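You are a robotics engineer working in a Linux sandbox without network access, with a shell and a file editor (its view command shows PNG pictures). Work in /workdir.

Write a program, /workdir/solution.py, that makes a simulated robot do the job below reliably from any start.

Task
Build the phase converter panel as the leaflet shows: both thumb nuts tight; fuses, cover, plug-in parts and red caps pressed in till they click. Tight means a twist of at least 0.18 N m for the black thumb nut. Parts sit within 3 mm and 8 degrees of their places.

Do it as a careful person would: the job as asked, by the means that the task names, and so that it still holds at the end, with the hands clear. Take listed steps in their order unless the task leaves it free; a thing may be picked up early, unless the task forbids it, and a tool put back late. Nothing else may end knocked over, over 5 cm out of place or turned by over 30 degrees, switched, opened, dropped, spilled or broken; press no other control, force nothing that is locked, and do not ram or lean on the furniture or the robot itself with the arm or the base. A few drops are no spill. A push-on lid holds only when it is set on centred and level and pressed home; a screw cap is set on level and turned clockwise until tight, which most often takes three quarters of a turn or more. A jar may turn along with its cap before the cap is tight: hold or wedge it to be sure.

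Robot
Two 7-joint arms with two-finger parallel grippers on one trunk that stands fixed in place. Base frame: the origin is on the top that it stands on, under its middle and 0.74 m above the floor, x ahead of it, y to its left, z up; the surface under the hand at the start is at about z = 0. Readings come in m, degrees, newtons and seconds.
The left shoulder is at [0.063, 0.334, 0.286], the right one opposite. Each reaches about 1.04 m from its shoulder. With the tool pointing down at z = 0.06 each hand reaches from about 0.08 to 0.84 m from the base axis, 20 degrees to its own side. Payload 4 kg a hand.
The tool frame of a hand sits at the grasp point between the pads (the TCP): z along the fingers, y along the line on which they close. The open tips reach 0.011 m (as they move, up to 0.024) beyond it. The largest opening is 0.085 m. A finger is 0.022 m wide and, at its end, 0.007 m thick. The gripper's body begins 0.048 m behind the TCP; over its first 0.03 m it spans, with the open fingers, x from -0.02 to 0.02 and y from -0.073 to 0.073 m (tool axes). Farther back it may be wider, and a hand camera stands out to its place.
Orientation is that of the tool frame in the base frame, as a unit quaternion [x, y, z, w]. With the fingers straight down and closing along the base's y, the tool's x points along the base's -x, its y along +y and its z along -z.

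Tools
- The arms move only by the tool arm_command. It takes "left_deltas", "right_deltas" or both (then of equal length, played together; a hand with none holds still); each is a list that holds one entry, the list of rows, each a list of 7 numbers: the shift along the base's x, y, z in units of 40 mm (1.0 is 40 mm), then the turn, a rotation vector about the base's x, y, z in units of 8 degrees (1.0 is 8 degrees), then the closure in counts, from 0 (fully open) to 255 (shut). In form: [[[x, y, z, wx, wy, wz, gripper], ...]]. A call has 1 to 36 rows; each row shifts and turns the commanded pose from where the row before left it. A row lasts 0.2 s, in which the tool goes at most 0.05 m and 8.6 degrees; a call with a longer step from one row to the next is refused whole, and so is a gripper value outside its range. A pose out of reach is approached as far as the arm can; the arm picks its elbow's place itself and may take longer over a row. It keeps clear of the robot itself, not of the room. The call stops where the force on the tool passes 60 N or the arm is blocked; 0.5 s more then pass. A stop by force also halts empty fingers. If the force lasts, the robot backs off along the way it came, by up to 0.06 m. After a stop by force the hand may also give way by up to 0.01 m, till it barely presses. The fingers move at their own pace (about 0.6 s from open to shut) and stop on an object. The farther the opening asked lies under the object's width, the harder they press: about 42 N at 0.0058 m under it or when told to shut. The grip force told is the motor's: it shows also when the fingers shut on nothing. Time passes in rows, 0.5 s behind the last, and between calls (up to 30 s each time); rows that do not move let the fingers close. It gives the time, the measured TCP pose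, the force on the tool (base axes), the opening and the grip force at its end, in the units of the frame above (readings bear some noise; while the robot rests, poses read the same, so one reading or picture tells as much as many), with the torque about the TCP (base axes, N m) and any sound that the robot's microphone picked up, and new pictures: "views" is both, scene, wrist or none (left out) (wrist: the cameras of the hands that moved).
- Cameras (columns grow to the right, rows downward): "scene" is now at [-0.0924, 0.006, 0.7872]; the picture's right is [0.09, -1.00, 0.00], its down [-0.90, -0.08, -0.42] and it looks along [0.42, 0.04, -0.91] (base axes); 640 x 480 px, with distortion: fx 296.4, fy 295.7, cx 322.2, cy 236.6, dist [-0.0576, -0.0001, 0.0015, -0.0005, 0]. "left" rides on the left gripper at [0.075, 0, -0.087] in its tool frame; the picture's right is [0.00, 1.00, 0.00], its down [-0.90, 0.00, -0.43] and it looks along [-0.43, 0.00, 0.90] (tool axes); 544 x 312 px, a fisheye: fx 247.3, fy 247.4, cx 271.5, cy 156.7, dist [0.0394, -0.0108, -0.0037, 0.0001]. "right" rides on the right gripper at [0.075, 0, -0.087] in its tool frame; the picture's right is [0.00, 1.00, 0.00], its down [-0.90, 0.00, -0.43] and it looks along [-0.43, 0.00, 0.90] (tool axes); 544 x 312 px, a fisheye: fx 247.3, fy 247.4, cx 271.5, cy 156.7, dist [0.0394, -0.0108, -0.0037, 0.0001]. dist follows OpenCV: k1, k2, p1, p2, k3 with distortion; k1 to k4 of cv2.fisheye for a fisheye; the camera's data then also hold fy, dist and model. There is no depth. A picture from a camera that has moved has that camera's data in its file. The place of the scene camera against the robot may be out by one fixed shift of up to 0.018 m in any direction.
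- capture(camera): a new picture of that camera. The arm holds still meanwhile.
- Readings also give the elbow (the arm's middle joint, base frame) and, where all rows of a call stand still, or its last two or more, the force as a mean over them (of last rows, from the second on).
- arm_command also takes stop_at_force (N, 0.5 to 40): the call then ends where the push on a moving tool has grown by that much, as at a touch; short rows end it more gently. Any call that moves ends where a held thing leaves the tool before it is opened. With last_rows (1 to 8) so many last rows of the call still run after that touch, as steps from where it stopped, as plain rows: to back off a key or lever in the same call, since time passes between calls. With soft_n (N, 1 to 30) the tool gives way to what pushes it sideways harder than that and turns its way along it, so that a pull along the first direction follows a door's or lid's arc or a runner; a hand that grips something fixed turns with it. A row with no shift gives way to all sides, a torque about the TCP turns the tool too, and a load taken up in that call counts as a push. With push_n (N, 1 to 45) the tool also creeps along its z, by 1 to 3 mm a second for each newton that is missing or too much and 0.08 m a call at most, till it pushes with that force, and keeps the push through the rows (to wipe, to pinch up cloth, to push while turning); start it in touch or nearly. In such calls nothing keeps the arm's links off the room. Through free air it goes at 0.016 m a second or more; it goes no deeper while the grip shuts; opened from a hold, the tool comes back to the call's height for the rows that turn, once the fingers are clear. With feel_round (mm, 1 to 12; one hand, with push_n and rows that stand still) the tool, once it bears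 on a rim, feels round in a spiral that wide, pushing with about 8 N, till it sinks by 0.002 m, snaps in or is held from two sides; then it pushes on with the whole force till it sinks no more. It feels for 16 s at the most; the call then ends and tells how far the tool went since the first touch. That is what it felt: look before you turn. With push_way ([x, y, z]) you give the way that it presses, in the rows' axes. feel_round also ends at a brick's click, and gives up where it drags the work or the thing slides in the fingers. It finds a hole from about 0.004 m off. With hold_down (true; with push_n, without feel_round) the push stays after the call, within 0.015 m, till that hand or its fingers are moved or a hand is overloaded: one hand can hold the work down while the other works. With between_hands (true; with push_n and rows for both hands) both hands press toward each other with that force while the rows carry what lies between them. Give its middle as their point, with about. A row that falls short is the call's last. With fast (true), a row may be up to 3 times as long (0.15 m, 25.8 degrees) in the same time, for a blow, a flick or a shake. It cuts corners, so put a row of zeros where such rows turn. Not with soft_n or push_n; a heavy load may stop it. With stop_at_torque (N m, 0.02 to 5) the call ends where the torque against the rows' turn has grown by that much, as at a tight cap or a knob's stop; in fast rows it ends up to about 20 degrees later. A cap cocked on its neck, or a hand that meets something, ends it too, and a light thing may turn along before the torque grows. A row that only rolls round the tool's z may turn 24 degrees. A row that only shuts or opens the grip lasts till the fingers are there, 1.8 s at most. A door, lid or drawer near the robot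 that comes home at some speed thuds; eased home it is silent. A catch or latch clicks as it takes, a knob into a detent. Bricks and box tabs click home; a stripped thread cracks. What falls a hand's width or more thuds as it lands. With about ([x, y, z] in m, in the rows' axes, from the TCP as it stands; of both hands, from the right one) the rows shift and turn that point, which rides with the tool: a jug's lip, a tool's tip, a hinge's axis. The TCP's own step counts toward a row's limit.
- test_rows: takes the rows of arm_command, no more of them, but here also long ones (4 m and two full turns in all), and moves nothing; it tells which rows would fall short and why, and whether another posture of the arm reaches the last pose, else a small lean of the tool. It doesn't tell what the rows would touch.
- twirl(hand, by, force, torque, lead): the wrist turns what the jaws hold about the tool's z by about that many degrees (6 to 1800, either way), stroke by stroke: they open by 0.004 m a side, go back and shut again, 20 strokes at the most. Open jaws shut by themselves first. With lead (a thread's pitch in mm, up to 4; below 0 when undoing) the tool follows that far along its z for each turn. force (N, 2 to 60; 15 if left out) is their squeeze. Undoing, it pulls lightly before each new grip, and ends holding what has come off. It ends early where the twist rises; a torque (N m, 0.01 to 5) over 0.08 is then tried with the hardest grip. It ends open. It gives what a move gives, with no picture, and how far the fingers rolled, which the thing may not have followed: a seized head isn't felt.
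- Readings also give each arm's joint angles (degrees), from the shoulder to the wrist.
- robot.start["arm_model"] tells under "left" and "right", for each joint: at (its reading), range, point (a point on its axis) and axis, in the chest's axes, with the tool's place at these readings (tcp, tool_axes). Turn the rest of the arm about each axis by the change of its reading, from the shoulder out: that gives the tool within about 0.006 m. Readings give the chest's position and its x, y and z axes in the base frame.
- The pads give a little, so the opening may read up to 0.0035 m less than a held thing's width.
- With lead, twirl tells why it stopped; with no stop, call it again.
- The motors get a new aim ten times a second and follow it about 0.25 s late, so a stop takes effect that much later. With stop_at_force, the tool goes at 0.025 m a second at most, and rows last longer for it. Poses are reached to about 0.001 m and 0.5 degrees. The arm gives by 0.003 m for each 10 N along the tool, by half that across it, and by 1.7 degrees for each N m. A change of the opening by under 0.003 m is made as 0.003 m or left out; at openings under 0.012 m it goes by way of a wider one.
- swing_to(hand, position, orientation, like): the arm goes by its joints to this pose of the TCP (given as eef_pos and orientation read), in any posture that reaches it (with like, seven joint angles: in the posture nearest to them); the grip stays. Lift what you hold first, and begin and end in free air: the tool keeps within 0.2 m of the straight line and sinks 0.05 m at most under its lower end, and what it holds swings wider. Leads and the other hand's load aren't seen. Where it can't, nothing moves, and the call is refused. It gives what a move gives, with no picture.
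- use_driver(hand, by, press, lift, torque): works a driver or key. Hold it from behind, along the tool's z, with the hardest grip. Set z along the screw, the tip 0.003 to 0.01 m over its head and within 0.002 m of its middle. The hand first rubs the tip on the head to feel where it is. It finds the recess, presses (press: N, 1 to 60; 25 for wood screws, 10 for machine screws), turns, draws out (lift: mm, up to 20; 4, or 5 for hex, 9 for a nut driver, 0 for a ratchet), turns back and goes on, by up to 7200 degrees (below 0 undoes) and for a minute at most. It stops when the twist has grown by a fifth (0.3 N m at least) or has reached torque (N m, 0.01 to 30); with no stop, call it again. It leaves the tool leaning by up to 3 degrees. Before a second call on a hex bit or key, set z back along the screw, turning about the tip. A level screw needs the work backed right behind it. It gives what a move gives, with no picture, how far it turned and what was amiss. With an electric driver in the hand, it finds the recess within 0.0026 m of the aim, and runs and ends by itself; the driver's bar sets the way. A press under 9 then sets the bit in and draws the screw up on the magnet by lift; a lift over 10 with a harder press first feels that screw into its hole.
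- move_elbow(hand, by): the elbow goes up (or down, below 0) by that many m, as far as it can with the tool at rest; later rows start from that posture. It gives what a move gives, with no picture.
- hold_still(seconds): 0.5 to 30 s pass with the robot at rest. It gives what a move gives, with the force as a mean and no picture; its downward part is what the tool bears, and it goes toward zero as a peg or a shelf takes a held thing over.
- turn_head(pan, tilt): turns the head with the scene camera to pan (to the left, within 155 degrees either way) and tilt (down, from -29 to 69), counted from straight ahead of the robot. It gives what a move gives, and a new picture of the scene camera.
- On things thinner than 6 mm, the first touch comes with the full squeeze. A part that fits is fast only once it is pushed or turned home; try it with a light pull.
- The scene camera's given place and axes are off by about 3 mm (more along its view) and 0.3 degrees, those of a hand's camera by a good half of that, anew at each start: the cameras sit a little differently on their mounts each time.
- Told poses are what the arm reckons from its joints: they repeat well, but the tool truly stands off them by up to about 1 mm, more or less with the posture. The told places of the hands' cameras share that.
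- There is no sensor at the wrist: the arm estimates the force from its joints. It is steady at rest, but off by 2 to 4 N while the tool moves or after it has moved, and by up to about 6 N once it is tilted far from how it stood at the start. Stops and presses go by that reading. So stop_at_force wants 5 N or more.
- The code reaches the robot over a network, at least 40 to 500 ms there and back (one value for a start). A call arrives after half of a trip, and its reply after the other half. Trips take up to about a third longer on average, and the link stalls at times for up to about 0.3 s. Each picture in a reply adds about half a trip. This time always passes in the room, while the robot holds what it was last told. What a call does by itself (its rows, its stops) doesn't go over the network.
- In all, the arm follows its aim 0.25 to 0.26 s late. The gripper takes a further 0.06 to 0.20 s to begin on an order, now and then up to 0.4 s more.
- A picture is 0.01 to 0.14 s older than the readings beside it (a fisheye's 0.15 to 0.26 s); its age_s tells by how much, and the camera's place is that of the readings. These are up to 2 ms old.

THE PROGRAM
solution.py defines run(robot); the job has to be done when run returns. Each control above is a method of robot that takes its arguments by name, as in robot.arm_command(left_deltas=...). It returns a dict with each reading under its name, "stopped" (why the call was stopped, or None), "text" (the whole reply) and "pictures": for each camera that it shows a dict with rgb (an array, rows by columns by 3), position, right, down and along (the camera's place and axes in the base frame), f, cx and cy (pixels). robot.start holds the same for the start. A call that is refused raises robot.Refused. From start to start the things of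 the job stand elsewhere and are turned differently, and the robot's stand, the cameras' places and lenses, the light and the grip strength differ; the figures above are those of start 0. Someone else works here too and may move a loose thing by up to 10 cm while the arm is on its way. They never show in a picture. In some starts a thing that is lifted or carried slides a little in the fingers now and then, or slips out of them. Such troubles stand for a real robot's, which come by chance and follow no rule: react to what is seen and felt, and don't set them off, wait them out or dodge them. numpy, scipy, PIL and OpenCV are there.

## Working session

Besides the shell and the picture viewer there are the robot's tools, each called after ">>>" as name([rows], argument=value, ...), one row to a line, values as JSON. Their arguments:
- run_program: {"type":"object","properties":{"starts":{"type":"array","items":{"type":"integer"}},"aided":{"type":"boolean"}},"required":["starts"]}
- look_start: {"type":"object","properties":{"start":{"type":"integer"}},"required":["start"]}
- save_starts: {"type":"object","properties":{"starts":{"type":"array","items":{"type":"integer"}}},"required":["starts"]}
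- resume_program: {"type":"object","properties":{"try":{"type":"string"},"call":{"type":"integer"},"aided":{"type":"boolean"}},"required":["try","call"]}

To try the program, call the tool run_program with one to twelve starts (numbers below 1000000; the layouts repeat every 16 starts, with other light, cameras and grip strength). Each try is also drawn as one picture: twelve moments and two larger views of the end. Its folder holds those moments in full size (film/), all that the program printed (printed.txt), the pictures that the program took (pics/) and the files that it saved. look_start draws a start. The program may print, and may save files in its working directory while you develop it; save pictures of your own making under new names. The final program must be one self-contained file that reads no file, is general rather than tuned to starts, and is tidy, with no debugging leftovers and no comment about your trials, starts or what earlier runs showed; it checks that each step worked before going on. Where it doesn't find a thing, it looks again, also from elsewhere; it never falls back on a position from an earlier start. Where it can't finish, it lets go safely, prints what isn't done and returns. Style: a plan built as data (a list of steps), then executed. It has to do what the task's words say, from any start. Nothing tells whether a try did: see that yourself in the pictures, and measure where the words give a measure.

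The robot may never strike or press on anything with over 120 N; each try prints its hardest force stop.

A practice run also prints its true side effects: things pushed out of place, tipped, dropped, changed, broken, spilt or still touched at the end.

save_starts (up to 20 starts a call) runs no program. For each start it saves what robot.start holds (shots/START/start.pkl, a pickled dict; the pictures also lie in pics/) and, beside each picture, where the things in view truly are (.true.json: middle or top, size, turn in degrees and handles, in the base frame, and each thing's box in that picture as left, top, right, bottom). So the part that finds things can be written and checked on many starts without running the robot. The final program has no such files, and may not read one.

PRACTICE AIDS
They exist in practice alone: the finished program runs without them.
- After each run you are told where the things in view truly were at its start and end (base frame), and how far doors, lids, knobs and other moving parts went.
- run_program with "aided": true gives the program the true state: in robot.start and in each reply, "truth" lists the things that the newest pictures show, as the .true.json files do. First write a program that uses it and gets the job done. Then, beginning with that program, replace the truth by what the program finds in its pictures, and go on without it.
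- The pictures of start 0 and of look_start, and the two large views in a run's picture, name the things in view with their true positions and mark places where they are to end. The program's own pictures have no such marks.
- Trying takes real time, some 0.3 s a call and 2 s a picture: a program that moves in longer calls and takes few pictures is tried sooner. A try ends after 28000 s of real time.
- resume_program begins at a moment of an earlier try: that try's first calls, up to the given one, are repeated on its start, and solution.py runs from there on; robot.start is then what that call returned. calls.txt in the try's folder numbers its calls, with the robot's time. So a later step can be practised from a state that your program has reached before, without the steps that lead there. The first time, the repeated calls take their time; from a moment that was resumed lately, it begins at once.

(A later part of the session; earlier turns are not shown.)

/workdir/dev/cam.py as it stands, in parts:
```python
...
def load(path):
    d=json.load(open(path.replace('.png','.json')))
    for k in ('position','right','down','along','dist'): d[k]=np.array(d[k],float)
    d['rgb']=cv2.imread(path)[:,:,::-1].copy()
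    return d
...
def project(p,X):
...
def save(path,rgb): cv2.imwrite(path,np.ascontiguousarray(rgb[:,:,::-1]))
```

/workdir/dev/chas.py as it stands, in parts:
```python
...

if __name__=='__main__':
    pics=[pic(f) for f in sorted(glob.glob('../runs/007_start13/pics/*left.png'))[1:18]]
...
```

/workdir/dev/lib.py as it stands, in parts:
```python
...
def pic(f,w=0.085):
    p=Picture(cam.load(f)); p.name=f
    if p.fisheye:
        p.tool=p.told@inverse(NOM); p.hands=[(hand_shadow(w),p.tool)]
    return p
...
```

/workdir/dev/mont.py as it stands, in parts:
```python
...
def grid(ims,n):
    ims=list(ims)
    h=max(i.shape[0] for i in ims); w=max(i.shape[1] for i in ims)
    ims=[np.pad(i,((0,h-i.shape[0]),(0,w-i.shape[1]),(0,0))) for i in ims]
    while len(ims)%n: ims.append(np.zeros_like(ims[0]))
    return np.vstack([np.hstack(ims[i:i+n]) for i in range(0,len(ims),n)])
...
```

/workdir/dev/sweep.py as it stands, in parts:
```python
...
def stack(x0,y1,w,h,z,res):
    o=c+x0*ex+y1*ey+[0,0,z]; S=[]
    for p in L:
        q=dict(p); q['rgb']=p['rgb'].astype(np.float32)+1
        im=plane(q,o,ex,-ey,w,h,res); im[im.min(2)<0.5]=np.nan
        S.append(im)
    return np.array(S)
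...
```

```bash
cd /workdir && cat dev/lib.py dev/models0.py dev/exbase.py dev/e1.py dev/e2.py dev/e3.py
```

```text
import glob, os, sys, json, pickle
os.environ['OMP_NUM_THREADS']=os.environ['OPENBLAS_NUM_THREADS']='1'
_src=''.join(open(f).read() for f in sorted(glob.glob('/workdir/src/*.py')))
if not os.path.exists('/workdir/dev/whole.py') or open('/workdir/dev/whole.py').read()!=_src:
    open('/workdir/dev/whole.tmp%d'%os.getpid(),'w').write(_src); os.replace('/workdir/dev/whole.tmp%d'%os.getpid(),'/workdir/dev/whole.py')
sys.dont_write_bytecode=True
from whole import *
import cam, mont
from mont import grid, save
NOM=np.eye(4); NOM[:3,:3]=Rotation.from_matrix(np.array([[0,1,0],[-0.902,0,-0.4317],[-0.4317,0,0.902]]).T).as_matrix(); NOM[:3,3]=[0.0745,0,-0.0875]
def pic(f,w=0.085):
    p=Picture(cam.load(f)); p.name=f
    if p.fisheye:
        p.tool=p.told@inverse(NOM); p.hands=[(hand_shadow(w),p.tool)]
    return p
def draw(p,body,pose,others=(),half=None,k=3,centre=None,reach=2,flip=True):
    e=Edges(p,body,pose,others)
    if half is None: M=np.array([[k,0,(k-1)/2],[0,k,(k-1)/2]],float); size=tuple(int(v*k) for v in p.size)
    else:
        u,v=p.project(spot(pose) if centre is None else centre); M=np.array([[k,0,k*(half-u)],[0,k,k*(half-v)]],float); size=(int(2*half*k),)*2
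    im=cv2.warpAffine(p.rgb,M,size,flags=cv2.INTER_CUBIC).clip(0,255); im=(255*(im/255)**0.75).astype(np.uint8)
    if len(e.points):
        e.search(pose,reach); px=e.lay(pose)[0]; m=e.misses(pose)[0]
        for q,w,r in zip(px,e.weight,m):
            c=(0,255,0) if w>0.1 and abs(r)<0.7 else (255,255,0) if w>0.1 and abs(r)<1.5 else (255,0,255)
            cv2.circle(im,tuple(np.round((M@[*q,1])*8).astype(int)),9,c,-1,cv2.LINE_AA,3)
    return np.ascontiguousarray(im[::-1,::-1]) if p.fisheye and flip else im
def logged(f):
    out=[]
    for d,tool,cp,w,tag in pickle.load(open(f,'rb')):
        p=Picture(d); p.tool=tool; p.told=p.pose=cp; p.hands=[(hand_shadow(w),tool)]; p.tag=tag; p.width=w; out.append(p)
    return out
def flat(p,pose,w,h,res=0.15):
    """the plane z=0 of a pose, x right, y up"""
    u,v=np.meshgrid(np.arange(-w/2,w/2,res),np.arange(h/2,-h/2,-res)); X=carry(pose,np.stack([u,v,0*u],-1)*MM); m=p.project(X).astype(np.float32)
    im=cv2.remap(p.rgb,m[...,0],m[...,1],cv2.INTER_CUBIC).clip(0,255); im=(255*(im/255)**0.7).astype(np.uint8)
    for x in range(-int(w//10)*5,int(w/2)+1,5):
        for y in range(-int(h//10)*5,int(h/2)+1,5): cv2.circle(im,(int((x+w/2)/res),int((h/2-y)/res)),2 if x%10==0 and y%10==0 else 1,(255,0,255) if x or y else (0,255,255),-1)
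    return im
def chassis_body():
    body = [Prism(Rect(299, 169), 0, 30, "plate")]
    for x in (-52, 0, 52):
        body.append(Prism(Circle(23.8, x, 46), 30, 42, "black", [Circle(20.7, x, 46)]))
    for x, width, depth, strip, apart in ((-112, 44, 54, 22, 13.5), (-48, 34, 34, 17, 8.5), (125, 20, 40, 10, 10)):
        body += [Prism(Rect(width + 8, depth + 8, x, -40), 30, 41.6, "black", [Rect(width + 1.6, depth + 1.6, x, -40, cut=6)]),
                 Prism(Rect(width + 2, depth + 2, x, -40), 30, 33.4, "black")]
        body += [Prism(Rect(strip, 4, x, side * apart - 40), 33.4, 33.6, "gold") for side in (-1, 1)]
    body.append(Prism(Rect(92.5, 62.6, 44, -40), 30, 37.7, "black"))
    for side in (-1, 1):
        body += [Prism(Circle(6.6, side * 104, 46), 30, 97, "steel"), Prism(Circle(3, side * 104, 46), 97, 112, "steel")]
        for x in (12, 44, 76):
            y = side * 20.75 - 40
            body += [Prism(Rect(13, 9.7, x, y), 37.7, 43, "gold"), Prism(Rect(9.4, 2.5, x, side * 27.5 - 40), 37.7, 50.5, "gold")]
            body += [Prism(Rect(1.5, 9.7, x + jaw, y), 43, 54.4, "gold") for jaw in (-9.7, 9.7)]
    return body
CHASSIS=chassis_body()
COVER=[Prism(Rect(100.5,70.4),0,33,'amber'),Prism(Rect(39,13),33,47,'orange')]
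FUSE=[Prism(Circle(7),-14,14,'yellow'),Prism(Circle(7),14,25.2,'steel'),Prism(Circle(7),-25.2,-14,'steel')]
import pickle
NOM=np.eye(4); NOM[:3,:3]=Rotation.from_matrix(np.array([[0,1,0],[-0.902,0,-0.4317],[-0.4317,0,0.902]]).T).as_matrix(); NOM[:3,3]=[0.075,0,-0.0875]
SIGN={'left':np.array([-1,1,1,1,1,1,1]),'right':np.array([1,1,-1,1,-1,1,-1])}
def natural(hand,T):
    S=np.array([0.06,0.33 if hand=='left' else -0.33,0.2858]); R=T[:3,:3]; W=spot(T)-0.3095*R[:,2]
    d=np.linalg.norm(W-S); n=(W-S)/d; up=np.array([0,0,1.])-n*n[2]; up/=np.linalg.norm(up)
    a=(0.4208**2-0.3144**2+d*d)/(2*d); E=S+a*n+np.sqrt(max(0,0.4208**2-a*a))*up
    t1=np.arctan2(n[1],n[0]); e=np.array([np.cos(t1),np.sin(t1),0])
    t2=np.arctan2((E-S)@e,(E-S)[2]); t4=np.arctan2((W-E)@e,(W-E)[2])%(2*np.pi)-t2
    L=Rotation.from_euler('ZY',[t1,t2+t4]).as_matrix().T@R@np.diag([-1,-1,1])
    t5,t6,t7=Rotation.from_matrix(L).as_euler('ZYZ')
    if abs(t5)>np.pi/2: t5,t6,t7=t5+np.pi,-t6,t7+np.pi
    q=np.degrees([t1,t2,0,t4,t5,t6,t7])*SIGN[hand]
    return [float(v) for v in np.clip((q+180)%360-180,-170,170)]
def G(w): return float(np.clip(255*(1-w/0.085),0,255))
r1=lambda v:np.round(v,1).tolist()
class H:
    def __init__(s,robot,hand,g=0):
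        s.r=robot; s.h=hand; s.st=dict(robot.start); s.cmd=s.pose; s.g=g; s.mount=np.eye(4); s.log=[]; s.offs=[]
    @property
    def pose(s):
        T=shift(*s.st[s.h+'_eef_pos']); T[:3,:3]=Rotation.from_quat(s.st[s.h+'_orientation']).as_matrix(); return T
    def show(s,r,tag,full=False):
        s.st.update(r); h=s.h
        if tag: print(tag,r['time'],r['stopped'],'p',r1(spot(s.pose)/MM),'d',r1((spot(s.pose)-spot(s.cmd))/MM),r1(turn_between(s.cmd,s.pose)),'w',r[h+'_width'],r[h+'_grasp_force'],'F',r[h+'_wrist_force'],'T',r[h+'_wrist_torque'],{k:v for k,v in r.items() if not k.startswith(('left','right','chest','head')) and k not in('time','text','pictures','truth','stopped')})
        elif r['stopped'] or 'heard' in r: print('!!',r['time'],r['stopped'],r.get('heard'),fl(s.pose),r[h+'_width'])
        if full: print('   ',r['text'])
        return r
    def rows(s,rows,tag='',full=False,**kw):
        r=s.show(s.r.arm_command(**{s.h+'_deltas':[[[float(x) for x in r] for r in rows]]},**kw),tag,full)
        if r['stopped'] or 'push_n' in kw: s.cmd=s.pose
        return r
    def go(s,T,g=None,tag='',step=0.04,rest=1,**kw):
        if g is not None: s.g=g
        dp=spot(T)-spot(s.cmd); dr=turn_between(s.cmd,T)
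        n=int(max(1,np.ceil(length(dp)/step),np.ceil(length(dr)/8))); s.cmd=T
        return s.rows([[*(dp/n/0.04),*(dr/n/8),s.g]]*n+[[0,0,0,0,0,0,s.g]]*rest,tag,**kw)
    def grip(s,g,tag=''): s.g=g; return s.rows([[0,0,0,0,0,0,g]],tag)
    def swing(s,T,tag=''):
        s.cmd=T
        return s.show(s.r.swing_to(hand=s.h,position=spot(T).tolist(),orientation=Rotation.from_matrix(T[:3,:3]).as_quat().tolist(),like=natural(s.h,T)),tag)
    def over(s,T,z=0.22):
        a=s.cmd.copy(); a[2,3]=max(z,a[2,3]); s.go(a); b=T.copy(); b[2,3]=max(z,b[2,3]); s.swing(b)
    def look(s,tag=''):
        r=s.rows([[0,0,0,0,0,0,s.g]],views='wrist'); p=Picture(r['pictures'][s.h]); s.st.update({k:v for k,v in r.items() if k.startswith(s.h)}); p.tool=p.told@inverse(NOM); off=spot(s.pose)-spot(p.tool); p.tool[:3,3]+=off; p.told=p.tool@NOM; p.pose=p.told@s.mount; s.offs.append(r1(off/MM)); s.log.append((r['pictures'][s.h],p.tool,p.pose,s.st[s.h+'_width'],tag)); pickle.dump(s.log,open(s.h+'.pkl','wb'))
        p.hands=[(hand_shadow(s.st[s.h+'_width']),p.tool)]; return p
    def calibrate(s,C,heads):
        S=[]
        for hd in heads:
            T=shift(*spot(C)[:2],0.21)@turn(z=hd)@shift(x=0.015)@hand_down(0); s.over(T); s.go(T); p=s.look()
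            f=fit_pose([p],CHASSIS,C,(6,6,4,1,1,2),reaches=(8,4,2,2)); S.append((p.told,f.pose)); print('cal',round(f.score,2),f.count,r1(spot(f.pose)/MM),r1(turn_between(C,f.pose)))
        s.mount,C,e=fit_mount(S,C); print('mount',r1(spot(s.mount)/MM),turn_between(np.eye(4),s.mount).round(2),'C',r1(spot(C)/MM),round(bearing(C[:3,0]),2),e)
        return C
    def probe(s,n,dz=1,limit=50,tag='  '):
        f0=s.st[s.h+'_wrist_force'][2]
        for i in range(n):
            r=s.go(shift(z=-dz*MM)@s.cmd,rest=2); print('  z',fl(s.pose)[2],'d',r1((spot(s.pose)-spot(s.cmd))/MM),'F',r[s.h+'_wrist_force'])
            if r['stopped'] or abs(r[s.h+'_wrist_force'][2]-f0)>limit: break
def fl(T): return r1(spot(T)/MM)
def run(robot):
    R=H(robot,'right'); L=H(robot,'left')
    L.swing(shift(0.3,0.6,0.3)@hand_down(45))
    C=shift(0.322,-0.001,0)@turn(z=-89)
    C=R.calibrate(C,(-60,20,100,180))
    for i,(x,y,a) in enumerate([(0.367,-0.214,30),(0.327,-0.352,-116),(0.14,0.013,166)]):
        hd=wrapped(a+90); hd=hd if -70<hd<120 else wrapped(hd+180)
        T=shift(x,y,0.026)@hand_down(hd); R.over(T); R.go(shift(z=0.05)@T,G(0.05)); p=R.look()
        F=shift(x,y,.007)@turn(z=hd)@turn(y=90)
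        f=fit_pose([p],FUSE,F,(5,5,0,0,0,5),reaches=(8,4,2)); print('fuse',f.score,fl(f.pose),bearing(f.pose[:3,2]),hd)
        T=shift(*spot(f.pose)[:2],0.026)@hand_down(bearing(f.pose[:3,2])); R.go(T,G(0.03),'down'); R.grip(255,'grip'); held=inverse(R.cmd)@f.pose
        R.go(shift(z=0.06)@T,tag='up'); p=R.look()
        f=fit_pose([p],FUSE,p.tool@held,(3,1,3,1,5,1),frame=p.tool@shift(*spot(held))); print('held',f.score,fl(held),fl(inverse(p.tool)@f.pose))
        off=[(0,0),(2,0),(0,2)][i]
        S=C@shift((12+32*i+off[0])*MM,(-40+off[1])*MM,0.05+0.019)@hand_down(90)
        R.over(S); R.go(shift(z=0.03)@S); p=R.look()
        f=fit_pose([p],CHASSIS,C,(2,2,1,.1,.1,1)); print('chassis',f.score,fl(f.pose),bearing(f.pose[:3,0]))
        R.go(shift(z=0.014)@S,tag='hover',full=i==0)
        R.probe(12,2,45); R.look()
        R.go(shift(z=0.003)@R.pose,G(0.024),'open',rest=3); R.go(shift(z=0.05)@S); R.look()
    robot.capture(camera='scene')
def run(robot):
    R=H(robot,'right',G(0.05))
    C=shift(0.322,-0.001,0)@turn(z=-89.5)
    C=R.calibrate(C,(180,100,20,-60))
    sc=Picture(robot.capture(camera='scene')['pictures']['scene']); c=sc.on_level(np.array([503,200.]),0.033); print(c)
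    T=shift(*c[:2],0.14)@hand_down(0); R.over(T); R.go(T,0); p=R.look('cover')
    f=max((fit_pose([p],COVER,shift(c[0]+dx,c[1]+dy,0)@turn(z=a),(8,8,0,0,0,8),reaches=(12,6,3,2)) for a in (-20,-10,0,10,20) for dx in (-.01,0,.01) for dy in (-.01,0,.01)),key=lambda f:f.score)
    print('cover',f.score,fl(f.pose),bearing(f.pose[:3,0]))
    T=f.pose@shift(z=0.0345+0.0245)@hand_down(0); R.go(shift(z=0.03)@T,G(0.04)); R.go(T,tag='down'); R.grip(255,'grip'); held=inverse(R.cmd)@f.pose
    R.go(shift(z=0.06)@T,tag='up'); p=R.look('cover held')
    f=fit_pose([p],COVER,p.tool@held,(3,2,2,2,3,2),frame=p.tool); print('held',f.score,fl(held),fl(inverse(p.tool)@f.pose),r1(turn_between(held,inverse(p.tool)@f.pose)))
    S=C@shift(0.044,-0.04,0.030)@turn(z=180)@inverse(held)
    R.over(S); R.go(shift(z=0.04)@S); R.look('cover over'); R.go(shift(z=0.014)@S,tag='hover'); R.probe(16,2,45); R.look('cover in')
    R.go(shift(z=0.001)@R.pose,G(0.04),'open',rest=3); R.go(shift(z=0.05)@S); R.look('cover done')
    for name,w,d,h,col,x,y,sx,free in (('green',20,40,28,'green',.41,-.302,125,(.36,-.33)),('relay',34,34,46,'blue',.498,-.041,-48,(.36,-.33)),('contactor',44,54,55,'cream',.474,-.487,-112,(.36,-.33))):
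        body=[Prism(Rect(w,d,cut=6),-h/2,h/2,col)]; ps=[]
        for hd in (-45,45,135):
            T=shift(x,y,0.13)@hand_down(hd); R.over(T); R.go(T,0); ps.append(R.look(name))
        fs=sorted((fit_pose(ps,body,shift(x,y,w/2000)@turn(z=a)@turn(y=-90),(4,4,0,0,0,8),reaches=(10,5,3,2)) for a in range(0,360,10)),key=lambda f:-f.score)
        print(name,[(round(f.score,2),round(bearing(f.pose[:3,2]))) for f in fs[:8]],fl(fs[0].pose))
def run(robot):
    R=H(robot,'right',0); R.mount=shift(.0008,.0005,-.0003)@turn(.13,-.07,-.06)
    C=shift(0.3219,-0.0004,0)@turn(z=-89.54)
    print(list(robot.capture(camera='right')))
    for name,w,d,h,col,x,y,a,sx,off in (('green',20,40,28,'green',.4105,-.3011,40,125,(0,0)),('relay',34,34,46,'blue',.4984,-.0407,-116,-48,(1.5,0)),('contactor',44,54,55,'cream',.4743,-.4866,-106,-112,(0,2.5))):
        body=[Prism(Rect(w,d,cut=6),-h/2,h/2,col)]; tip=tip_reach(d*MM); print('==',name)
        P=shift(x,y,w/2000)@turn(z=a+180)@turn(y=-90)
        hd=wrapped(a+180) if abs(wrapped(a+180))<120 else a
        T=shift(x,y,max(0.004,w*MM-0.028)+tip)@hand_down(hd); R.over(T); R.go(shift(z=.05)@T,G((d+20)*MM)); R.go(T); R.grip(255,'grip'); held=inverse(T)@P
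        P=shift(.37,-.42,w/2000)@turn(z=-90)@turn(y=-90); T=P@inverse(held)
        R.over(T); R.go(shift(z=.01)@T); R.go(T,tag='put'); R.grip(G((d+20)*MM)); R.go(shift(z=.12)@T)
        k=-max(0,(38*1.414-w/2-h/2)/2); tx=max(k,10-w/2); tz=max(k,10-h/2)
        o=hand_down(-90,42); T=shift(*carry(P,[tx*MM,0,tz*MM]))@o@shift(z=-tip)
        R.swing(shift(z=.10)@T); R.go(shift(z=0.02)@T@shift(z=-.05),tag='pre'); p=R.look(name+' label')
        f=fit_pose([p],body,P,(4,4,0,0,0,4)); print('fit',f.score,fl(f.pose)); P=f.pose
        T=shift(*carry(P,[tx*MM,0,tz*MM]))@hand_down(bearing(-P[:3,2]),42)@shift(z=-tip)
        R.go(T@shift(z=-.03)); R.go(T,tag='at'); R.grip(255,'grip'); held=inverse(T)@P
        R.go(shift(z=.08)@T); R.look(name+' leaned held')
        P=shift(.37,-.42,h/2000)@turn(z=90); T=P@inverse(held)
        R.go(shift(z=.08)@T,tag='turned'); p=R.look(name+' turned')
        f=fit_pose([p],body,p.tool@held,(3,1,3,1,5,1),frame=p.tool@shift(*spot(held))); print('held',f.score,fl(held),fl(inverse(p.tool)@f.pose),r1(turn_between(held,inverse(p.tool)@f.pose)))
        R.go(shift(z=.01)@T); R.go(T,tag='put'); R.grip(G((d+20)*MM)); R.go(T@shift(z=-.06)); R.go(shift(z=.08)@R.cmd)
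        T=P@shift(z=max(0.012,h*MM-0.028)-h/2000+tip)@hand_down(180)
        R.over(T); R.go(shift(z=.06)@T); p=R.look(name+' standing'); f=fit_pose([p],body,P,(4,4,0,0,0,4)); print('fit',f.score,fl(f.pose),bearing(f.pose[:3,0])); held=inverse(T)@P; P=f.pose
        T=P@inverse(held); R.go(T); R.grip(255,'grip'); R.go(shift(z=.06)@T); p=R.look(name+' held')
        f=fit_pose([p],body,p.tool@held,(3,1,3,1,5,1),frame=p.tool@shift(*spot(held))); print('held',f.score,fl(held),fl(inverse(p.tool)@f.pose),r1(turn_between(held,inverse(p.tool)@f.pose)))
        S=C@shift((sx+off[0])*MM,(-40+off[1])*MM,0.033+h/2000)@inverse(held)
        R.over(S); R.go(shift(z=0.03)@S); R.look(name+' over'); R.go(shift(z=0.012)@S,tag='hover'); R.probe(16,2,40); R.look(name+' in')
        R.go(shift(z=0.001)@R.pose,G((d+12)*MM),'open',rest=3); R.go(shift(z=0.06)@S); R.look(name+' done')
```

```bash
cd /workdir && cat dev/e4.py dev/e5.py dev/e6.py dev/mont.py; python - <<'E'
import json,pickle
t=json.load(open('shots/0/pics/000_scene.true.json')) if False else None
import glob
print(glob.glob('shots/0/pics/*'))
d=pickle.load(open('shots/0/start.pkl','rb'))
print(d.keys()); print(d['pictures']['scene'].keys())
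t=json.load(open(glob.glob('shots/0/pics/*scene*true.json')[0]))
print(json.dumps(t)[:2500])
E
```

```text
def held_fit(R,body,held,tag):
    p=R.look(tag); f=fit_pose([p],body,p.tool@held,(3,1,3,1,5,1),frame=p.tool@shift(*spot(held))); print('held',round(f.score,2),fl(held),fl(inverse(p.tool)@f.pose),r1(turn_between(held,inverse(p.tool)@f.pose)))
def run(robot):
    R=H(robot,'right',0); R.mount=shift(.0008,.0005,-.0003)@turn(.13,-.07,-.06)
    C=shift(0.3219,-0.0004,0)@turn(z=-89.54)
    name,w,d,h,col,x,y,a,sx,off=('contactor',44,54,55,'cream',.4743,-.4866,-106,-112,(0,3))
    body=[Prism(Rect(w,d,cut=6),-h/2,h/2,col)]; tip=tip_reach(d*MM); print('==',name)
    P=shift(x,y,w/2000)@turn(z=a+180)@turn(y=-90)
    for k in range(3):
        T=shift(*spot(P)[:2],max(0.004,w*MM-0.028)+tip)@hand_down(bearing(-P[:3,2])); R.over(T); R.go(shift(z=.05)@T,0); p=R.look('cont')
        f=max((fit_pose([p],body,shift(dx,dy)@P@turn(x=b),(9,9,0,0,0,8),reaches=(12,6,3,2)) for dx in (-.01,0,.01) for dy in (-.01,0,.01) for b in (-15,0,15)),key=lambda f:f.score); P=f.pose; print(f.score,fl(P),bearing(P[:3,2]))
        T=shift(*spot(P)[:2],max(0.004,w*MM-0.028)+tip)@hand_down(bearing(-P[:3,2])); R.go(shift(z=.05)@T); R.go(T); R.grip(255,'grip'); held=inverse(T)@P
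        r=R.go(shift(z=.18)@T,tag='lift',full=k==0)
        if r['right_width']>0.04: break
    P=shift(.37,-.42,w/2000)@turn(z=-90)@turn(y=-90); T=P@inverse(held)
    R.over(T); R.go(shift(z=.01)@T); R.go(T,tag='put'); R.grip(G((d+20)*MM)); R.go(shift(z=.12)@T)
    k=-max(0,(38*1.414-w/2-h/2)/2); tx=max(k,10-w/2); tz=max(k,10-h/2)
    o=hand_down(-90,42); T=shift(*carry(P,[tx*MM,0,tz*MM]))@o@shift(z=-tip)
    R.swing(shift(z=.10)@T); R.go(shift(z=0.02)@T@shift(z=-.05),tag='pre'); p=R.look(name+' label')
    f=fit_pose([p],body,P,(4,4,0,0,0,4)); print('fit',f.score,fl(f.pose)); P=f.pose
    T=shift(*carry(P,[tx*MM,0,tz*MM]))@hand_down(bearing(-P[:3,2]),42)@shift(z=-tip)
    R.go(T@shift(z=-.03)); R.go(T,tag='at'); R.grip(255,'grip'); held=inverse(T)@P
    R.go(shift(z=.08)@T); R.look(name+' leaned held')
    P=shift(.37,-.42,h/2000)@turn(z=90); T=P@inverse(held)
    R.go(shift(z=.08)@T,tag='turned'); held_fit(R,body,held,'turned')
    R.go(shift(z=.01)@T); R.go(T,tag='put'); R.grip(G((d+20)*MM)); R.go(T@shift(z=-.06)); R.go(shift(z=.08)@R.cmd)
    T=P@shift(z=max(0.012,h*MM-0.028)-h/2000+tip)@hand_down(180)
    R.over(T); R.go(shift(z=.06)@T); p=R.look(name+' standing'); f=fit_pose([p],body,P,(4,4,0,0,0,4)); print('fit',f.score,fl(f.pose),bearing(f.pose[:3,0])); held=inverse(T)@P; P=f.pose
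    T=P@inverse(held); R.go(T); R.grip(255,'grip'); R.go(shift(z=.06)@T); held_fit(R,body,held,'held')
    S=C@shift((sx+off[0])*MM,(-40+off[1])*MM,0.033+h/2000)@inverse(held)
    R.over(S); R.go(shift(z=0.03)@S); R.look(name+' over'); R.go(shift(z=0.012)@S,tag='hover'); R.probe(8,2,12)
    R.rows([[0,0,0,0,0,0,255]]*2,'feel',push_n=40,feel_round=4,full=True); R.look(name+' in')
    R.go(shift(z=0.001)@R.pose,G((d+12)*MM),'open',rest=3); R.go(shift(z=0.06)@S); R.look(name+' done')
    R.over(shift(0.3,-0.5,0.25)@hand_down(-45)); print(R.offs)
    L=H(robot,'left',0); L.st.update(R.st); L.cmd=L.pose
    C=L.calibrate(C,(60,-20,-100,-180))
    for col,x,y,sx,off in (('steel',.539,.387,-52,0),('black',.512,.197,0,1.5),('steel',.347,.442,52,0)):
        body=[Prism(Circle(20),0,67,col),Prism(Circle(11),67,86.5,'cream')]; print('== cap',col)
        T=shift(x,y,0.043+tip_reach(.04))@hand_down(-60); L.over(T); L.go(shift(z=.08)@T,0); p=L.look(col)
        f=fit_pose([p],body,shift(x,y,0),(5,5,0,0,0,0)); print('fit',f.score,fl(f.pose)); P=f.pose@turn(z=-89.5); held=inverse(T)@shift(x,y,0)@turn(z=-60+90)@turn(z=-90)
        T=shift(*spot(P)[:2],T[2,3])@hand_down(-60); L.go(T,G(.065)); L.grip(255,'grip'); held=inverse(T)@shift(*spot(P))@turn(z=-60); L.go(shift(z=.13)@T); held_fit(L,body,held,'held')
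        S=C@shift((sx+off)*MM,0.046,0.030)@inverse(held)
        L.over(S); L.go(shift(z=0.03)@S); L.look('over'); L.go(shift(z=0.016)@S,tag='hover'); L.probe(12,2,10); L.look('in')
        L.go(shift(z=0.000)@L.pose,G(.055),'open',rest=3); L.go(shift(z=0.08)@S); L.look('done')
    print(L.offs)
def held_fit(R,body,held,tag):
    p=R.look(tag); f=fit_pose([p],body,p.tool@held,(3,1,3,1,5,1),frame=p.tool@shift(*spot(held))); print('held',round(f.score,2),fl(held),fl(inverse(p.tool)@f.pose),r1(turn_between(held,inverse(p.tool)@f.pose))); return inverse(p.tool)@f.pose
def pick(L,name,body,x,y,z,w,hd,dx=0,yaw=None,lift=0.13):
    for k in range(4):
        T=shift(x,y,z+tip_reach(w))@hand_down(hd); L.over(T); L.go(shift(z=.08)@T,0); p=L.look(name)
        t=min((t for t in L.st['truth'] if name in t['name'] and t['centre'][2]<0.05),key=lambda t:np.hypot(t['centre'][0]-x,t['centre'][1]-y))
        if t['tilt']>5: print('tilted',t); return None
        if np.hypot(t['centre'][0]-x,t['centre'][1]-y)>0.01: x,y=t['centre'][:2]; print('moved'); continue
        f=fit_pose([p],body,shift(*t['centre'][:2],0)@turn(z=hd if yaw is None else t['yaw']),(5,5,0,0,0,0 if yaw is None else 3)); print('fit',name,round(f.score,2),fl(f.pose),t['centre']); P=f.pose
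        T=P@shift(dx,0,z+tip_reach(w))@hand_down(0); L.go(shift(z=.05)@T); L.go(T,G(w+.025)); L.grip(255,'grip'); held=inverse(T)@P; r=L.go(shift(z=lift)@T,step=0.02)
        if r[L.h+'_width']>0.01: return held
def run(robot):
    C=shift(0.252,-0.062,0)@turn(z=-90)
    R=H(robot,'right',0); R.swing(shift(0.3,-0.55,0.3)@hand_down(-45))
    L=H(robot,'left',0)
    C=L.calibrate(C,(60,-20,-100,-180))
    for name,col,x,y,sx,off in (('run cap','steel',.387,.22,-52,0),('start cap','black',.325,.292,0,2),('run cap','steel',.425,.043,52,0)):
        body=[Prism(Circle(20),0,67,col),Prism(Circle(11),67,86.5,'cream')]
        held=pick(L,name,body,x,y,0.043,.04,-60)
        if held is None: continue
        L.look('held'); S=C@shift((sx+off)*MM,0.046,0.030)@inverse(held)
        L.over(S); L.go(shift(z=0.03)@S); L.look('over'); L.go(shift(z=0.016)@S,tag='hover')
        if off: L.probe(12,2,10)
        else: L.go(shift(z=-0.004)@S,tag='down',stop_at_force=8)
        L.go(L.pose,G(.055),'open',rest=3); L.go(shift(z=0.08)@S); L.look('done')
    strap=[Prism(Rect(236,36),12,20,'brown',[Circle(11.7,x) for x in (-52,0,52)]+[Circle(3.5,x) for x in (-104,104)])]
    held=pick(L,'strap',strap,.191,.254,0.006,.036,-68,dx=0.026,yaw=1,lift=0.08); h2=held_fit(L,strap,held,'strap held')
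    S=C@shift(0,0.046,0.097-0.012)@inverse(held); L.over(S); L.go(shift(z=0.04)@S); L.look('over'); L.go(shift(z=0.024)@S,tag='hover'); L.probe(16,2,12); L.look('in')
    L.go(L.pose,G(.05),'open',rest=3); L.go(shift(z=0.08)@S); L.look('done')
    nut=[Prism(Circle(13),0,16,'black',[Circle(3)])]
    for x,y,sx,off in ((.386,-.086,-104,0),(.37,-.245,104,1.5)):
        held=pick(L,'nut',nut,x,y,0.003,.026,-90); held_fit(L,nut,held,'nut')
        S=C@shift((sx+off)*MM,0.046,0.105)@inverse(held); L.over(S); L.go(shift(z=0.04)@S); L.look('over'); L.go(shift(z=0.011)@S,tag='hover'); L.probe(12,1,6); L.look('on')
        for k in range(3):
            r=L.show(robot.twirl(hand='left',by=1800,force=25,torque=0.25,lead=1.0),'twirl'); L.cmd=L.pose; L.g=G(r['left_width'])
            print(r['text'].split('head pan')[-1])
            if r['stopped']: break
        L.look('nut'); L.go(shift(z=0.06)@L.cmd); L.look('done')
def held_fit(R,body,held,tag):
    p=R.look(tag); f=fit_pose([p],body,p.tool@held,(3,1,3,1,5,1),frame=p.tool@shift(*spot(held))); print('held',round(f.score,2),fl(held),fl(inverse(p.tool)@f.pose),r1(turn_between(held,inverse(p.tool)@f.pose))); return inverse(p.tool)@f.pose
def pick(L,name,body,x,y,z,w,hd,dx=0,yaw=None,lift=0.13):
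    for k in range(4):
        T=shift(x,y,z+tip_reach(w))@hand_down(hd); L.over(T); L.go(shift(z=.08)@T,0); p=L.look(name)
        t=min((t for t in L.st['truth'] if name in t['name'] and t['centre'][2]<0.05),key=lambda t:np.hypot(t['centre'][0]-x,t['centre'][1]-y))
        if t['tilt']>5: print('tilted',t); return None
        if np.hypot(t['centre'][0]-x,t['centre'][1]-y)>0.01: x,y=t['centre'][:2]; print('moved'); continue
        f=fit_pose([p],body,shift(*t['centre'][:2],0)@turn(z=hd if yaw is None else t['yaw']+180),(5,5,0,0,0,0 if yaw is None else 3)); print('fit',name,round(f.score,2),fl(f.pose),t['centre']); P=f.pose
        T=P@shift(dx,0,z+tip_reach(w))@hand_down(0); L.go(shift(z=.05)@T); L.go(T,G(w+.025)); L.grip(255,'grip'); held=inverse(T)@P; r=L.go(shift(z=lift)@T,step=0.02)
        if r[L.h+'_width']>0.01: return held
def run(robot):
    C=shift(0.2514,-0.0616,0)@turn(z=-90.39)
    L=H(robot,'left',0); L.over(shift(0.3,0.62,0.3)@hand_down(45))
    L=H(robot,'right',0); C=L.calibrate(C,(-60,20,100,180))
    strap=[Prism(Rect(236,36),12,20,'brown',[Circle(11.7,x) for x in (-52,0,52)]+[Circle(3.5,x) for x in (-104,104)])]
    held=pick(L,'strap',strap,.191,.254,0.006,.036,112,dx=-0.026,yaw=1,lift=0.08); h2=held_fit(L,strap,held,'strap held')
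    S=C@shift(0,0.046,0.097-0.012)@turn(z=180)@inverse(held); L.over(S); L.go(shift(z=0.04)@S); L.look('over'); L.go(shift(z=0.024)@S,tag='hover'); L.probe(16,2,12); L.look('in')
    L.go(L.pose,G(.05),'open',rest=3); L.go(shift(z=0.08)@S); L.look('done')
    nut=[Prism(Circle(13),0,16,'black',[Circle(3)])]
    for x,y,sx,off in ((.386,-.086,-104,0),(.37,-.245,104,1.5)):
        held=pick(L,'nut',nut,x,y,0.003,.026,0); held_fit(L,nut,held,'nut')
        S=C@shift((sx+off)*MM,0.046,0.105)@turn(z=180)@inverse(held); L.over(S); L.go(shift(z=0.04)@S); L.look('over'); L.go(shift(z=0.011)@S,tag='hover'); L.probe(12,1,6); L.look('on')
        for k in range(3):
            r=L.show(robot.twirl(hand='right',by=1800,force=25,torque=0.25,lead=1.0),'twirl'); L.cmd=L.pose; L.g=G(r['right_width'])
            print(r['text'].split('head pan')[-1])
            if r['stopped']: break
        L.look('nut'); L.go(shift(z=0.06)@L.cmd); L.look('done')
    cap=[Prism(Circle(14.7),0,17,'red')]
    for x,y,sx,off in ((.3,.145,-52,0),(.405,.312,0,1.5),(.424,.419,52,0)):
        if x>.4 and L.h=='right': L.over(shift(0.3,-0.55,0.3)@hand_down(-45)); st=L.st; L=H(robot,'left',0); L.st=st; L.cmd=L.pose; L.mount=shift(.0007,-.0005,-.0008)@turn(-.01,.2,.09)
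        hd=90 if L.h=='right' else -90
        held=pick(L,'red',cap,x,y,0.003,.03,hd); held_fit(L,cap,held,'cap')
        S=C@shift((sx+off)*MM,0.046,0.105)@turn(z=hd+90)@inverse(held); L.over(S); L.go(shift(z=0.04)@S); L.look('over'); L.go(shift(z=0.016)@S,tag='hover'); L.probe(20,2,40); L.look('on')
        L.go(L.pose,G(.045),'open',rest=3); L.go(shift(z=0.08)@S); L.look('done')
from cam import *
def crop(p,X,half=55,k=4):
    u,v=project(p,X)
    M=np.array([[k,0,k*(half-u)],[0,k,k*(half-v)]],float)
    return cv2.warpAffine(p['rgb'],M,(2*half*k,2*half*k),flags=cv2.INTER_CUBIC)[::-1,::-1]
def grid(ims,n):
    ims=list(ims)
    h=max(i.shape[0] for i in ims); w=max(i.shape[1] for i in ims)
    ims=[np.pad(i,((0,h-i.shape[0]),(0,w-i.shape[1]),(0,0))) for i in ims]
    while len(ims)%n: ims.append(np.zeros_like(ims[0]))
    return np.vstack([np.hstack(ims[i:i+n]) for i in range(0,len(ims),n)])
def ruled(p,o,ex,ey,w,h,res,step=0.01,lab=None):
    """plane picture with a grid; labels: coordinates (mm) along ex, ey from lab=(x0,y0,sx,sy)"""
    im=plane(p,o,ex,ey,w,h,res).copy()
    im=(255*(im/255.)**0.7).astype(np.uint8)
    x0,y0,sx,sy=lab or (0,0,1,1)
    ov=im.copy()
    for i in range(int(w/step)+1):
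        x=int(round(i*step/res)); cv2.line(ov,(x,0),(x,9999),(0,255,255),1)
        if i%2==0: cv2.putText(im,'%d'%round(1000*(x0+sx*i*step)),(x+1,11),0,0.4,(255,255,0),1); cv2.putText(ov,'%d'%round(1000*(x0+sx*i*step)),(x+1,11),0,0.4,(255,255,0),1)
    for i in range(int(h/step)+1):
        y=int(round(i*step/res)); cv2.line(ov,(0,y),(9999,y),(0,255,255),1)
        if i%2==0:
            for I in (im,ov): cv2.putText(I,'%d'%round(1000*(y0+sy*i*step)),(1,y-2),0,0.4,(255,255,0),1)
    return cv2.addWeighted(im,0.75,ov,0.25,0)
['shots/0/pics/000_scene.png', 'shots/0/pics/000_left.json', 'shots/0/pics/000_left.png', 'shots/0/pics/000_scene.json', 'shots/0/pics/000_scene.true.json', 'shots/0/pics/000_right.true.json', 'shots/0/pics/000_right.png', 'shots/0/pics/000_left.true.json', 'shots/0/pics/000_right.json']
dict_keys(['stopped', 'text', 'time', 'left_eef_pos', 'left_orientation', 'left_wrist_force', 'left_wrist_torque', 'left_width', 'left_grasp_force', 'left_joint angles', 'left_elbow', 'right_eef_pos', 'right_orientation', 'right_wrist_force', 'right_wrist_torque', 'right_width', 'right_grasp_force', 'right_joint angles', 'right_elbow', 'chest position', 'chest axes', 'head pan, tilt', 'pictures', 'arm_model'])
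dict_keys(['position', 'right', 'down', 'along', 'f', 'cx', 'cy', 'fy', 'dist', 'model', 'age_s', 'rgb'])
{"time_s": 0.0, "things": [{"name": "panel chassis", "centre": [0.227, 0.116, 0.056], "size": [0.3, 0.17, 0.112], "yaw": 170.0, "tilt": 0, "foot_top_z": [0.0, 0.112], "box": [247, 190, 337, 302]}, {"name": "run capacitor", "centre": [0.416, 0.409, 0.044], "size": [0.04, 0.04, 0.087], "yaw": 158.0, "tilt": 0, "foot_top_z": [0.0, 0.087], "box": [198, 163, 219, 189]}, {"name": "start capacitor", "centre": [0.438, 0.24, 0.044], "size": [0.04, 0.04, 0.087], "yaw": 170.0, "tilt": 0, "foot_top_z": [0.0, 0.087], "box": [255, 161, 272, 186]}, {"name": "run capacitor", "centre": [0.193, 0.492, 0.044], "size": [0.04, 0.04, 0.087], "yaw": 58.0, "tilt": 0, "foot_top_z": [0.0, 0.087]}, {"name": "brown clamp strap", "centre": [0.329, 0.421, 0.016], "size": [0.236, 0.036, 0.008], "yaw": -93.0, "tilt": 0, "foot_top_z": [0.012, 0.02], "box": [160, 193, 239, 214]}, {"name": "red terminal cap", "centre": [0.263, 0.34, 0.009], "size": [0.03, 0.03, 0.017], "yaw": -121.0, "tilt": 0, "foot_top_z": [0.0, 0.017], "box": [216, 220, 227, 232]}, {"name": "red terminal cap", "centre": [0.477, 0.315, 0.009], "size": [0.03, 0.03, 0.017], "yaw": -150.0, "tilt": 0, "foot_top_z": [0.0, 0.017], "box": [239, 163, 250, 173]}, {"name": "red terminal cap", "centre": [0.341, 0.594, 0.009], "size": [0.03, 0.03, 0.017], "yaw": -172.0, "tilt": 0, "foot_top_z": [0.0, 0.017]}, {"name": "black thumb nut", "centre": [0.345, -0.045, 0.008], "size": [0.026, 0.025, 0.016], "yaw": 164.0, "tilt": 0, "foot_top_z": [0.0, 0.016], "box": [350, 207, 359, 217]}, {"name": "black thumb nut", "centre": [0.493, -0.133, 0.008], "size": [0.026, 0.025, 0.016], "yaw": -134.0, "tilt": 0, "foot_top_z": [0.0, 0.016], "box": [379, 169,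 389, 178]}, {"name": "white contactor", "centre": [0.459, -0.394, 0.022], "size": [0.044, 0.054, 0.055], "yaw": 39.0, "tilt": 90, "foot_top_z": [0.0, 0.044], "box": [454, 174, 484, 200]}, {"name": "blue start relay", "centre": [0.375, -0.118, 0.017], "size": [0.034, 0.034, 0.046], "yaw": -35.0, "tilt": 90, "foot_top_z": [0.0, 0.034], "box": [370, 193, 390, 215]}, {"name": "green terminal block", "centre": [0.485, -0.265, 0.01], "size": [0.02, 0.04, 0.028], "yaw": 127.0, "tilt": 90, "foot_top_z": [0.0, 0.02], "box": [418, 172, 434, 185]}, {"name": "cartridge fuse", "centre": [0.126, -0.239, 0.007], "size": [0.014, 0.051, 0.014], "yaw": 150.0, "tilt": 0, "foot_top_z": [0.0, 0.014], "box": [413, 282, 433, 296]}, {"name": "cartridge fuse", "centre": [0.13, -0.081, 0.007], "size": [0.014, 0.051, 0.0
```

View /workdir/start0/pics/000_scene.png

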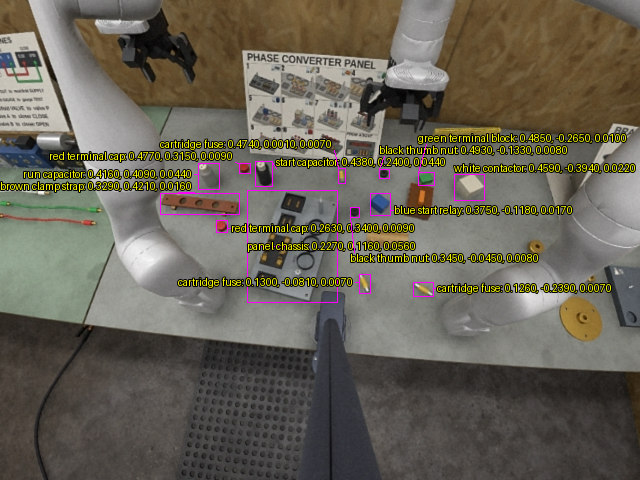

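```bash
cd /workdir && cat > dev/top.py <<'E'
from lib import *
def top(p,z=0,res=0.002,x0=-0.1,x1=0.8,y0=-0.8,y1=0.8):
    X,Y=np.meshgrid(np.arange(x1,x0,-res),np.arange(y1,y0,-res),indexing='ij')
    m=p.project(np.stack([X,Y,0*X+z],-1)).astype(np.float32)
    return cv2.remap(p.rgb,m[...,0],m[...,1],cv2.INTER_LINEAR).clip(0,255).astype(np.uint8)
if __name__=='__main__':
    ims=[]
    for s in map(int,sys.argv[1:]):
        p=pic(f'/workdir/shots/{s}/pics/000_scene.png'); im=top(p).copy()
        cv2.putText(im,str(s),(5,25),0,0.8,(255,255,0),2); ims.append(im)
    save(grid(ims,2),'a')
E
cat dev/cam.py | head -50; cd dev && python top.py 1 3 4 5 10 14; ls ../pics
```

```text
import numpy as np, cv2, json, pickle, glob
def load(path):
    d=json.load(open(path.replace('.png','.json')))
    for k in ('position','right','down','along','dist'): d[k]=np.array(d[k],float)
    d['rgb']=cv2.imread(path)[:,:,::-1].copy()
    return d
def axes(p):
    M=np.array([p['right'],p['down'],p['along']],float)
    u,_,vt=np.linalg.svd(M); return u@vt
def project(p,X):
    X=np.asarray(X,float); c=(X-p['position'])@axes(p).T
    d=p['dist']
    if p['model']=='fisheye':
        r=np.hypot(c[...,0],c[...,1])+1e-12; t=np.arctan2(r,c[...,2]); t2=t*t
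        s=t*(1+t2*(d[0]+t2*(d[1]+t2*(d[2]+t2*d[3]))))/r
        x,y=c[...,0]*s,c[...,1]*s
    else:
        a,b=c[...,0]/c[...,2],c[...,1]/c[...,2]; r2=a*a+b*b
        k=1+r2*(d[0]+r2*(d[1]+r2*d[4]))
        x=a*k+2*d[2]*a*b+d[3]*(r2+2*a*a); y=b*k+d[2]*(r2+2*b*b)+2*d[3]*a*b
    return np.stack([x*p['f']+p['cx'],y*p['fy']+p['cy']],-1)
def rays(p,uv):
    uv=np.asarray(uv,float); x=(uv[...,0]-p['cx'])/p['f']; y=(uv[...,1]-p['cy'])/p['fy']; d=p['dist']
    if p['model']=='fisheye':
        r=np.hypot(x,y)+1e-12; t=r.copy()
        for _ in range(12):
            t2=t*t; t=r/(1+t2*(d[0]+t2*(d[1]+t2*(d[2]+t2*d[3]))))
        c=np.stack([x/r*np.sin(t),y/r*np.sin(t),np.cos(t)],-1)
    else:
        a,b=x.copy(),y.copy()
        for _ in range(20):
            r2=a*a+b*b; k=1+r2*(d[0]+r2*(d[1]+r2*d[4]))
            a=(x-2*d[2]*a*b-d[3]*(r2+2*a*a))/k; b=(y-d[2]*(r2+2*b*b)-2*d[3]*a*b)/k
        c=np.stack([a,b,np.ones_like(a)],-1); c/=np.linalg.norm(c,axis=-1,keepdims=True)
    return c@axes(p)
def onz(p,uv,z=0):
    r=rays(p,uv); t=(z-p['position'][2])/r[...,2]
    return p['position']+r*t[...,None]
def plane(p,o,ex,ey,w,h,res):
    """picture of a plane: origin o top-left, ex to the right, ey downward"""
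    u,v=np.meshgrid(np.arange(int(w/res))*res,np.arange(int(h/res))*res)
    X=np.asarray(o)+u[...,None]*np.asarray(ex)+v[...,None]*np.asarray(ey)
    m=project(p,X).astype(np.float32)
    return cv2.remap(p['rgb'],m[...,0],m[...,1],cv2.INTER_CUBIC)
def save(path,rgb): cv2.imwrite(path,np.ascontiguousarray(rgb[:,:,::-1]))
a.png
b.png
m0.png
m1.png
m2.png
m3.pngTraceback (most recent call last):
  File "/workdir/dev/top.py", line 11, in <module>
    save(grid(ims,2),'a')
    ~~~~^^^^^^^^^^^^^^^^^
  File "/workdir/dev/cam.py", line 45, in save
    def save(path,rgb): cv2.imwrite(path,np.ascontiguousarray(rgb[:,:,::-1]))
                                                              ~~~^^^^^^^^^^
TypeError: string indices must be integers, not 'tuple'
```

```bash
cd /workdir/dev && sed -i "s#save(grid(ims,2),'a')#save('/workdir/pics/a.png',grid(ims,2))#" top.py && python top.py 1 3 4 5 10 14
```

```text
(no output)
```

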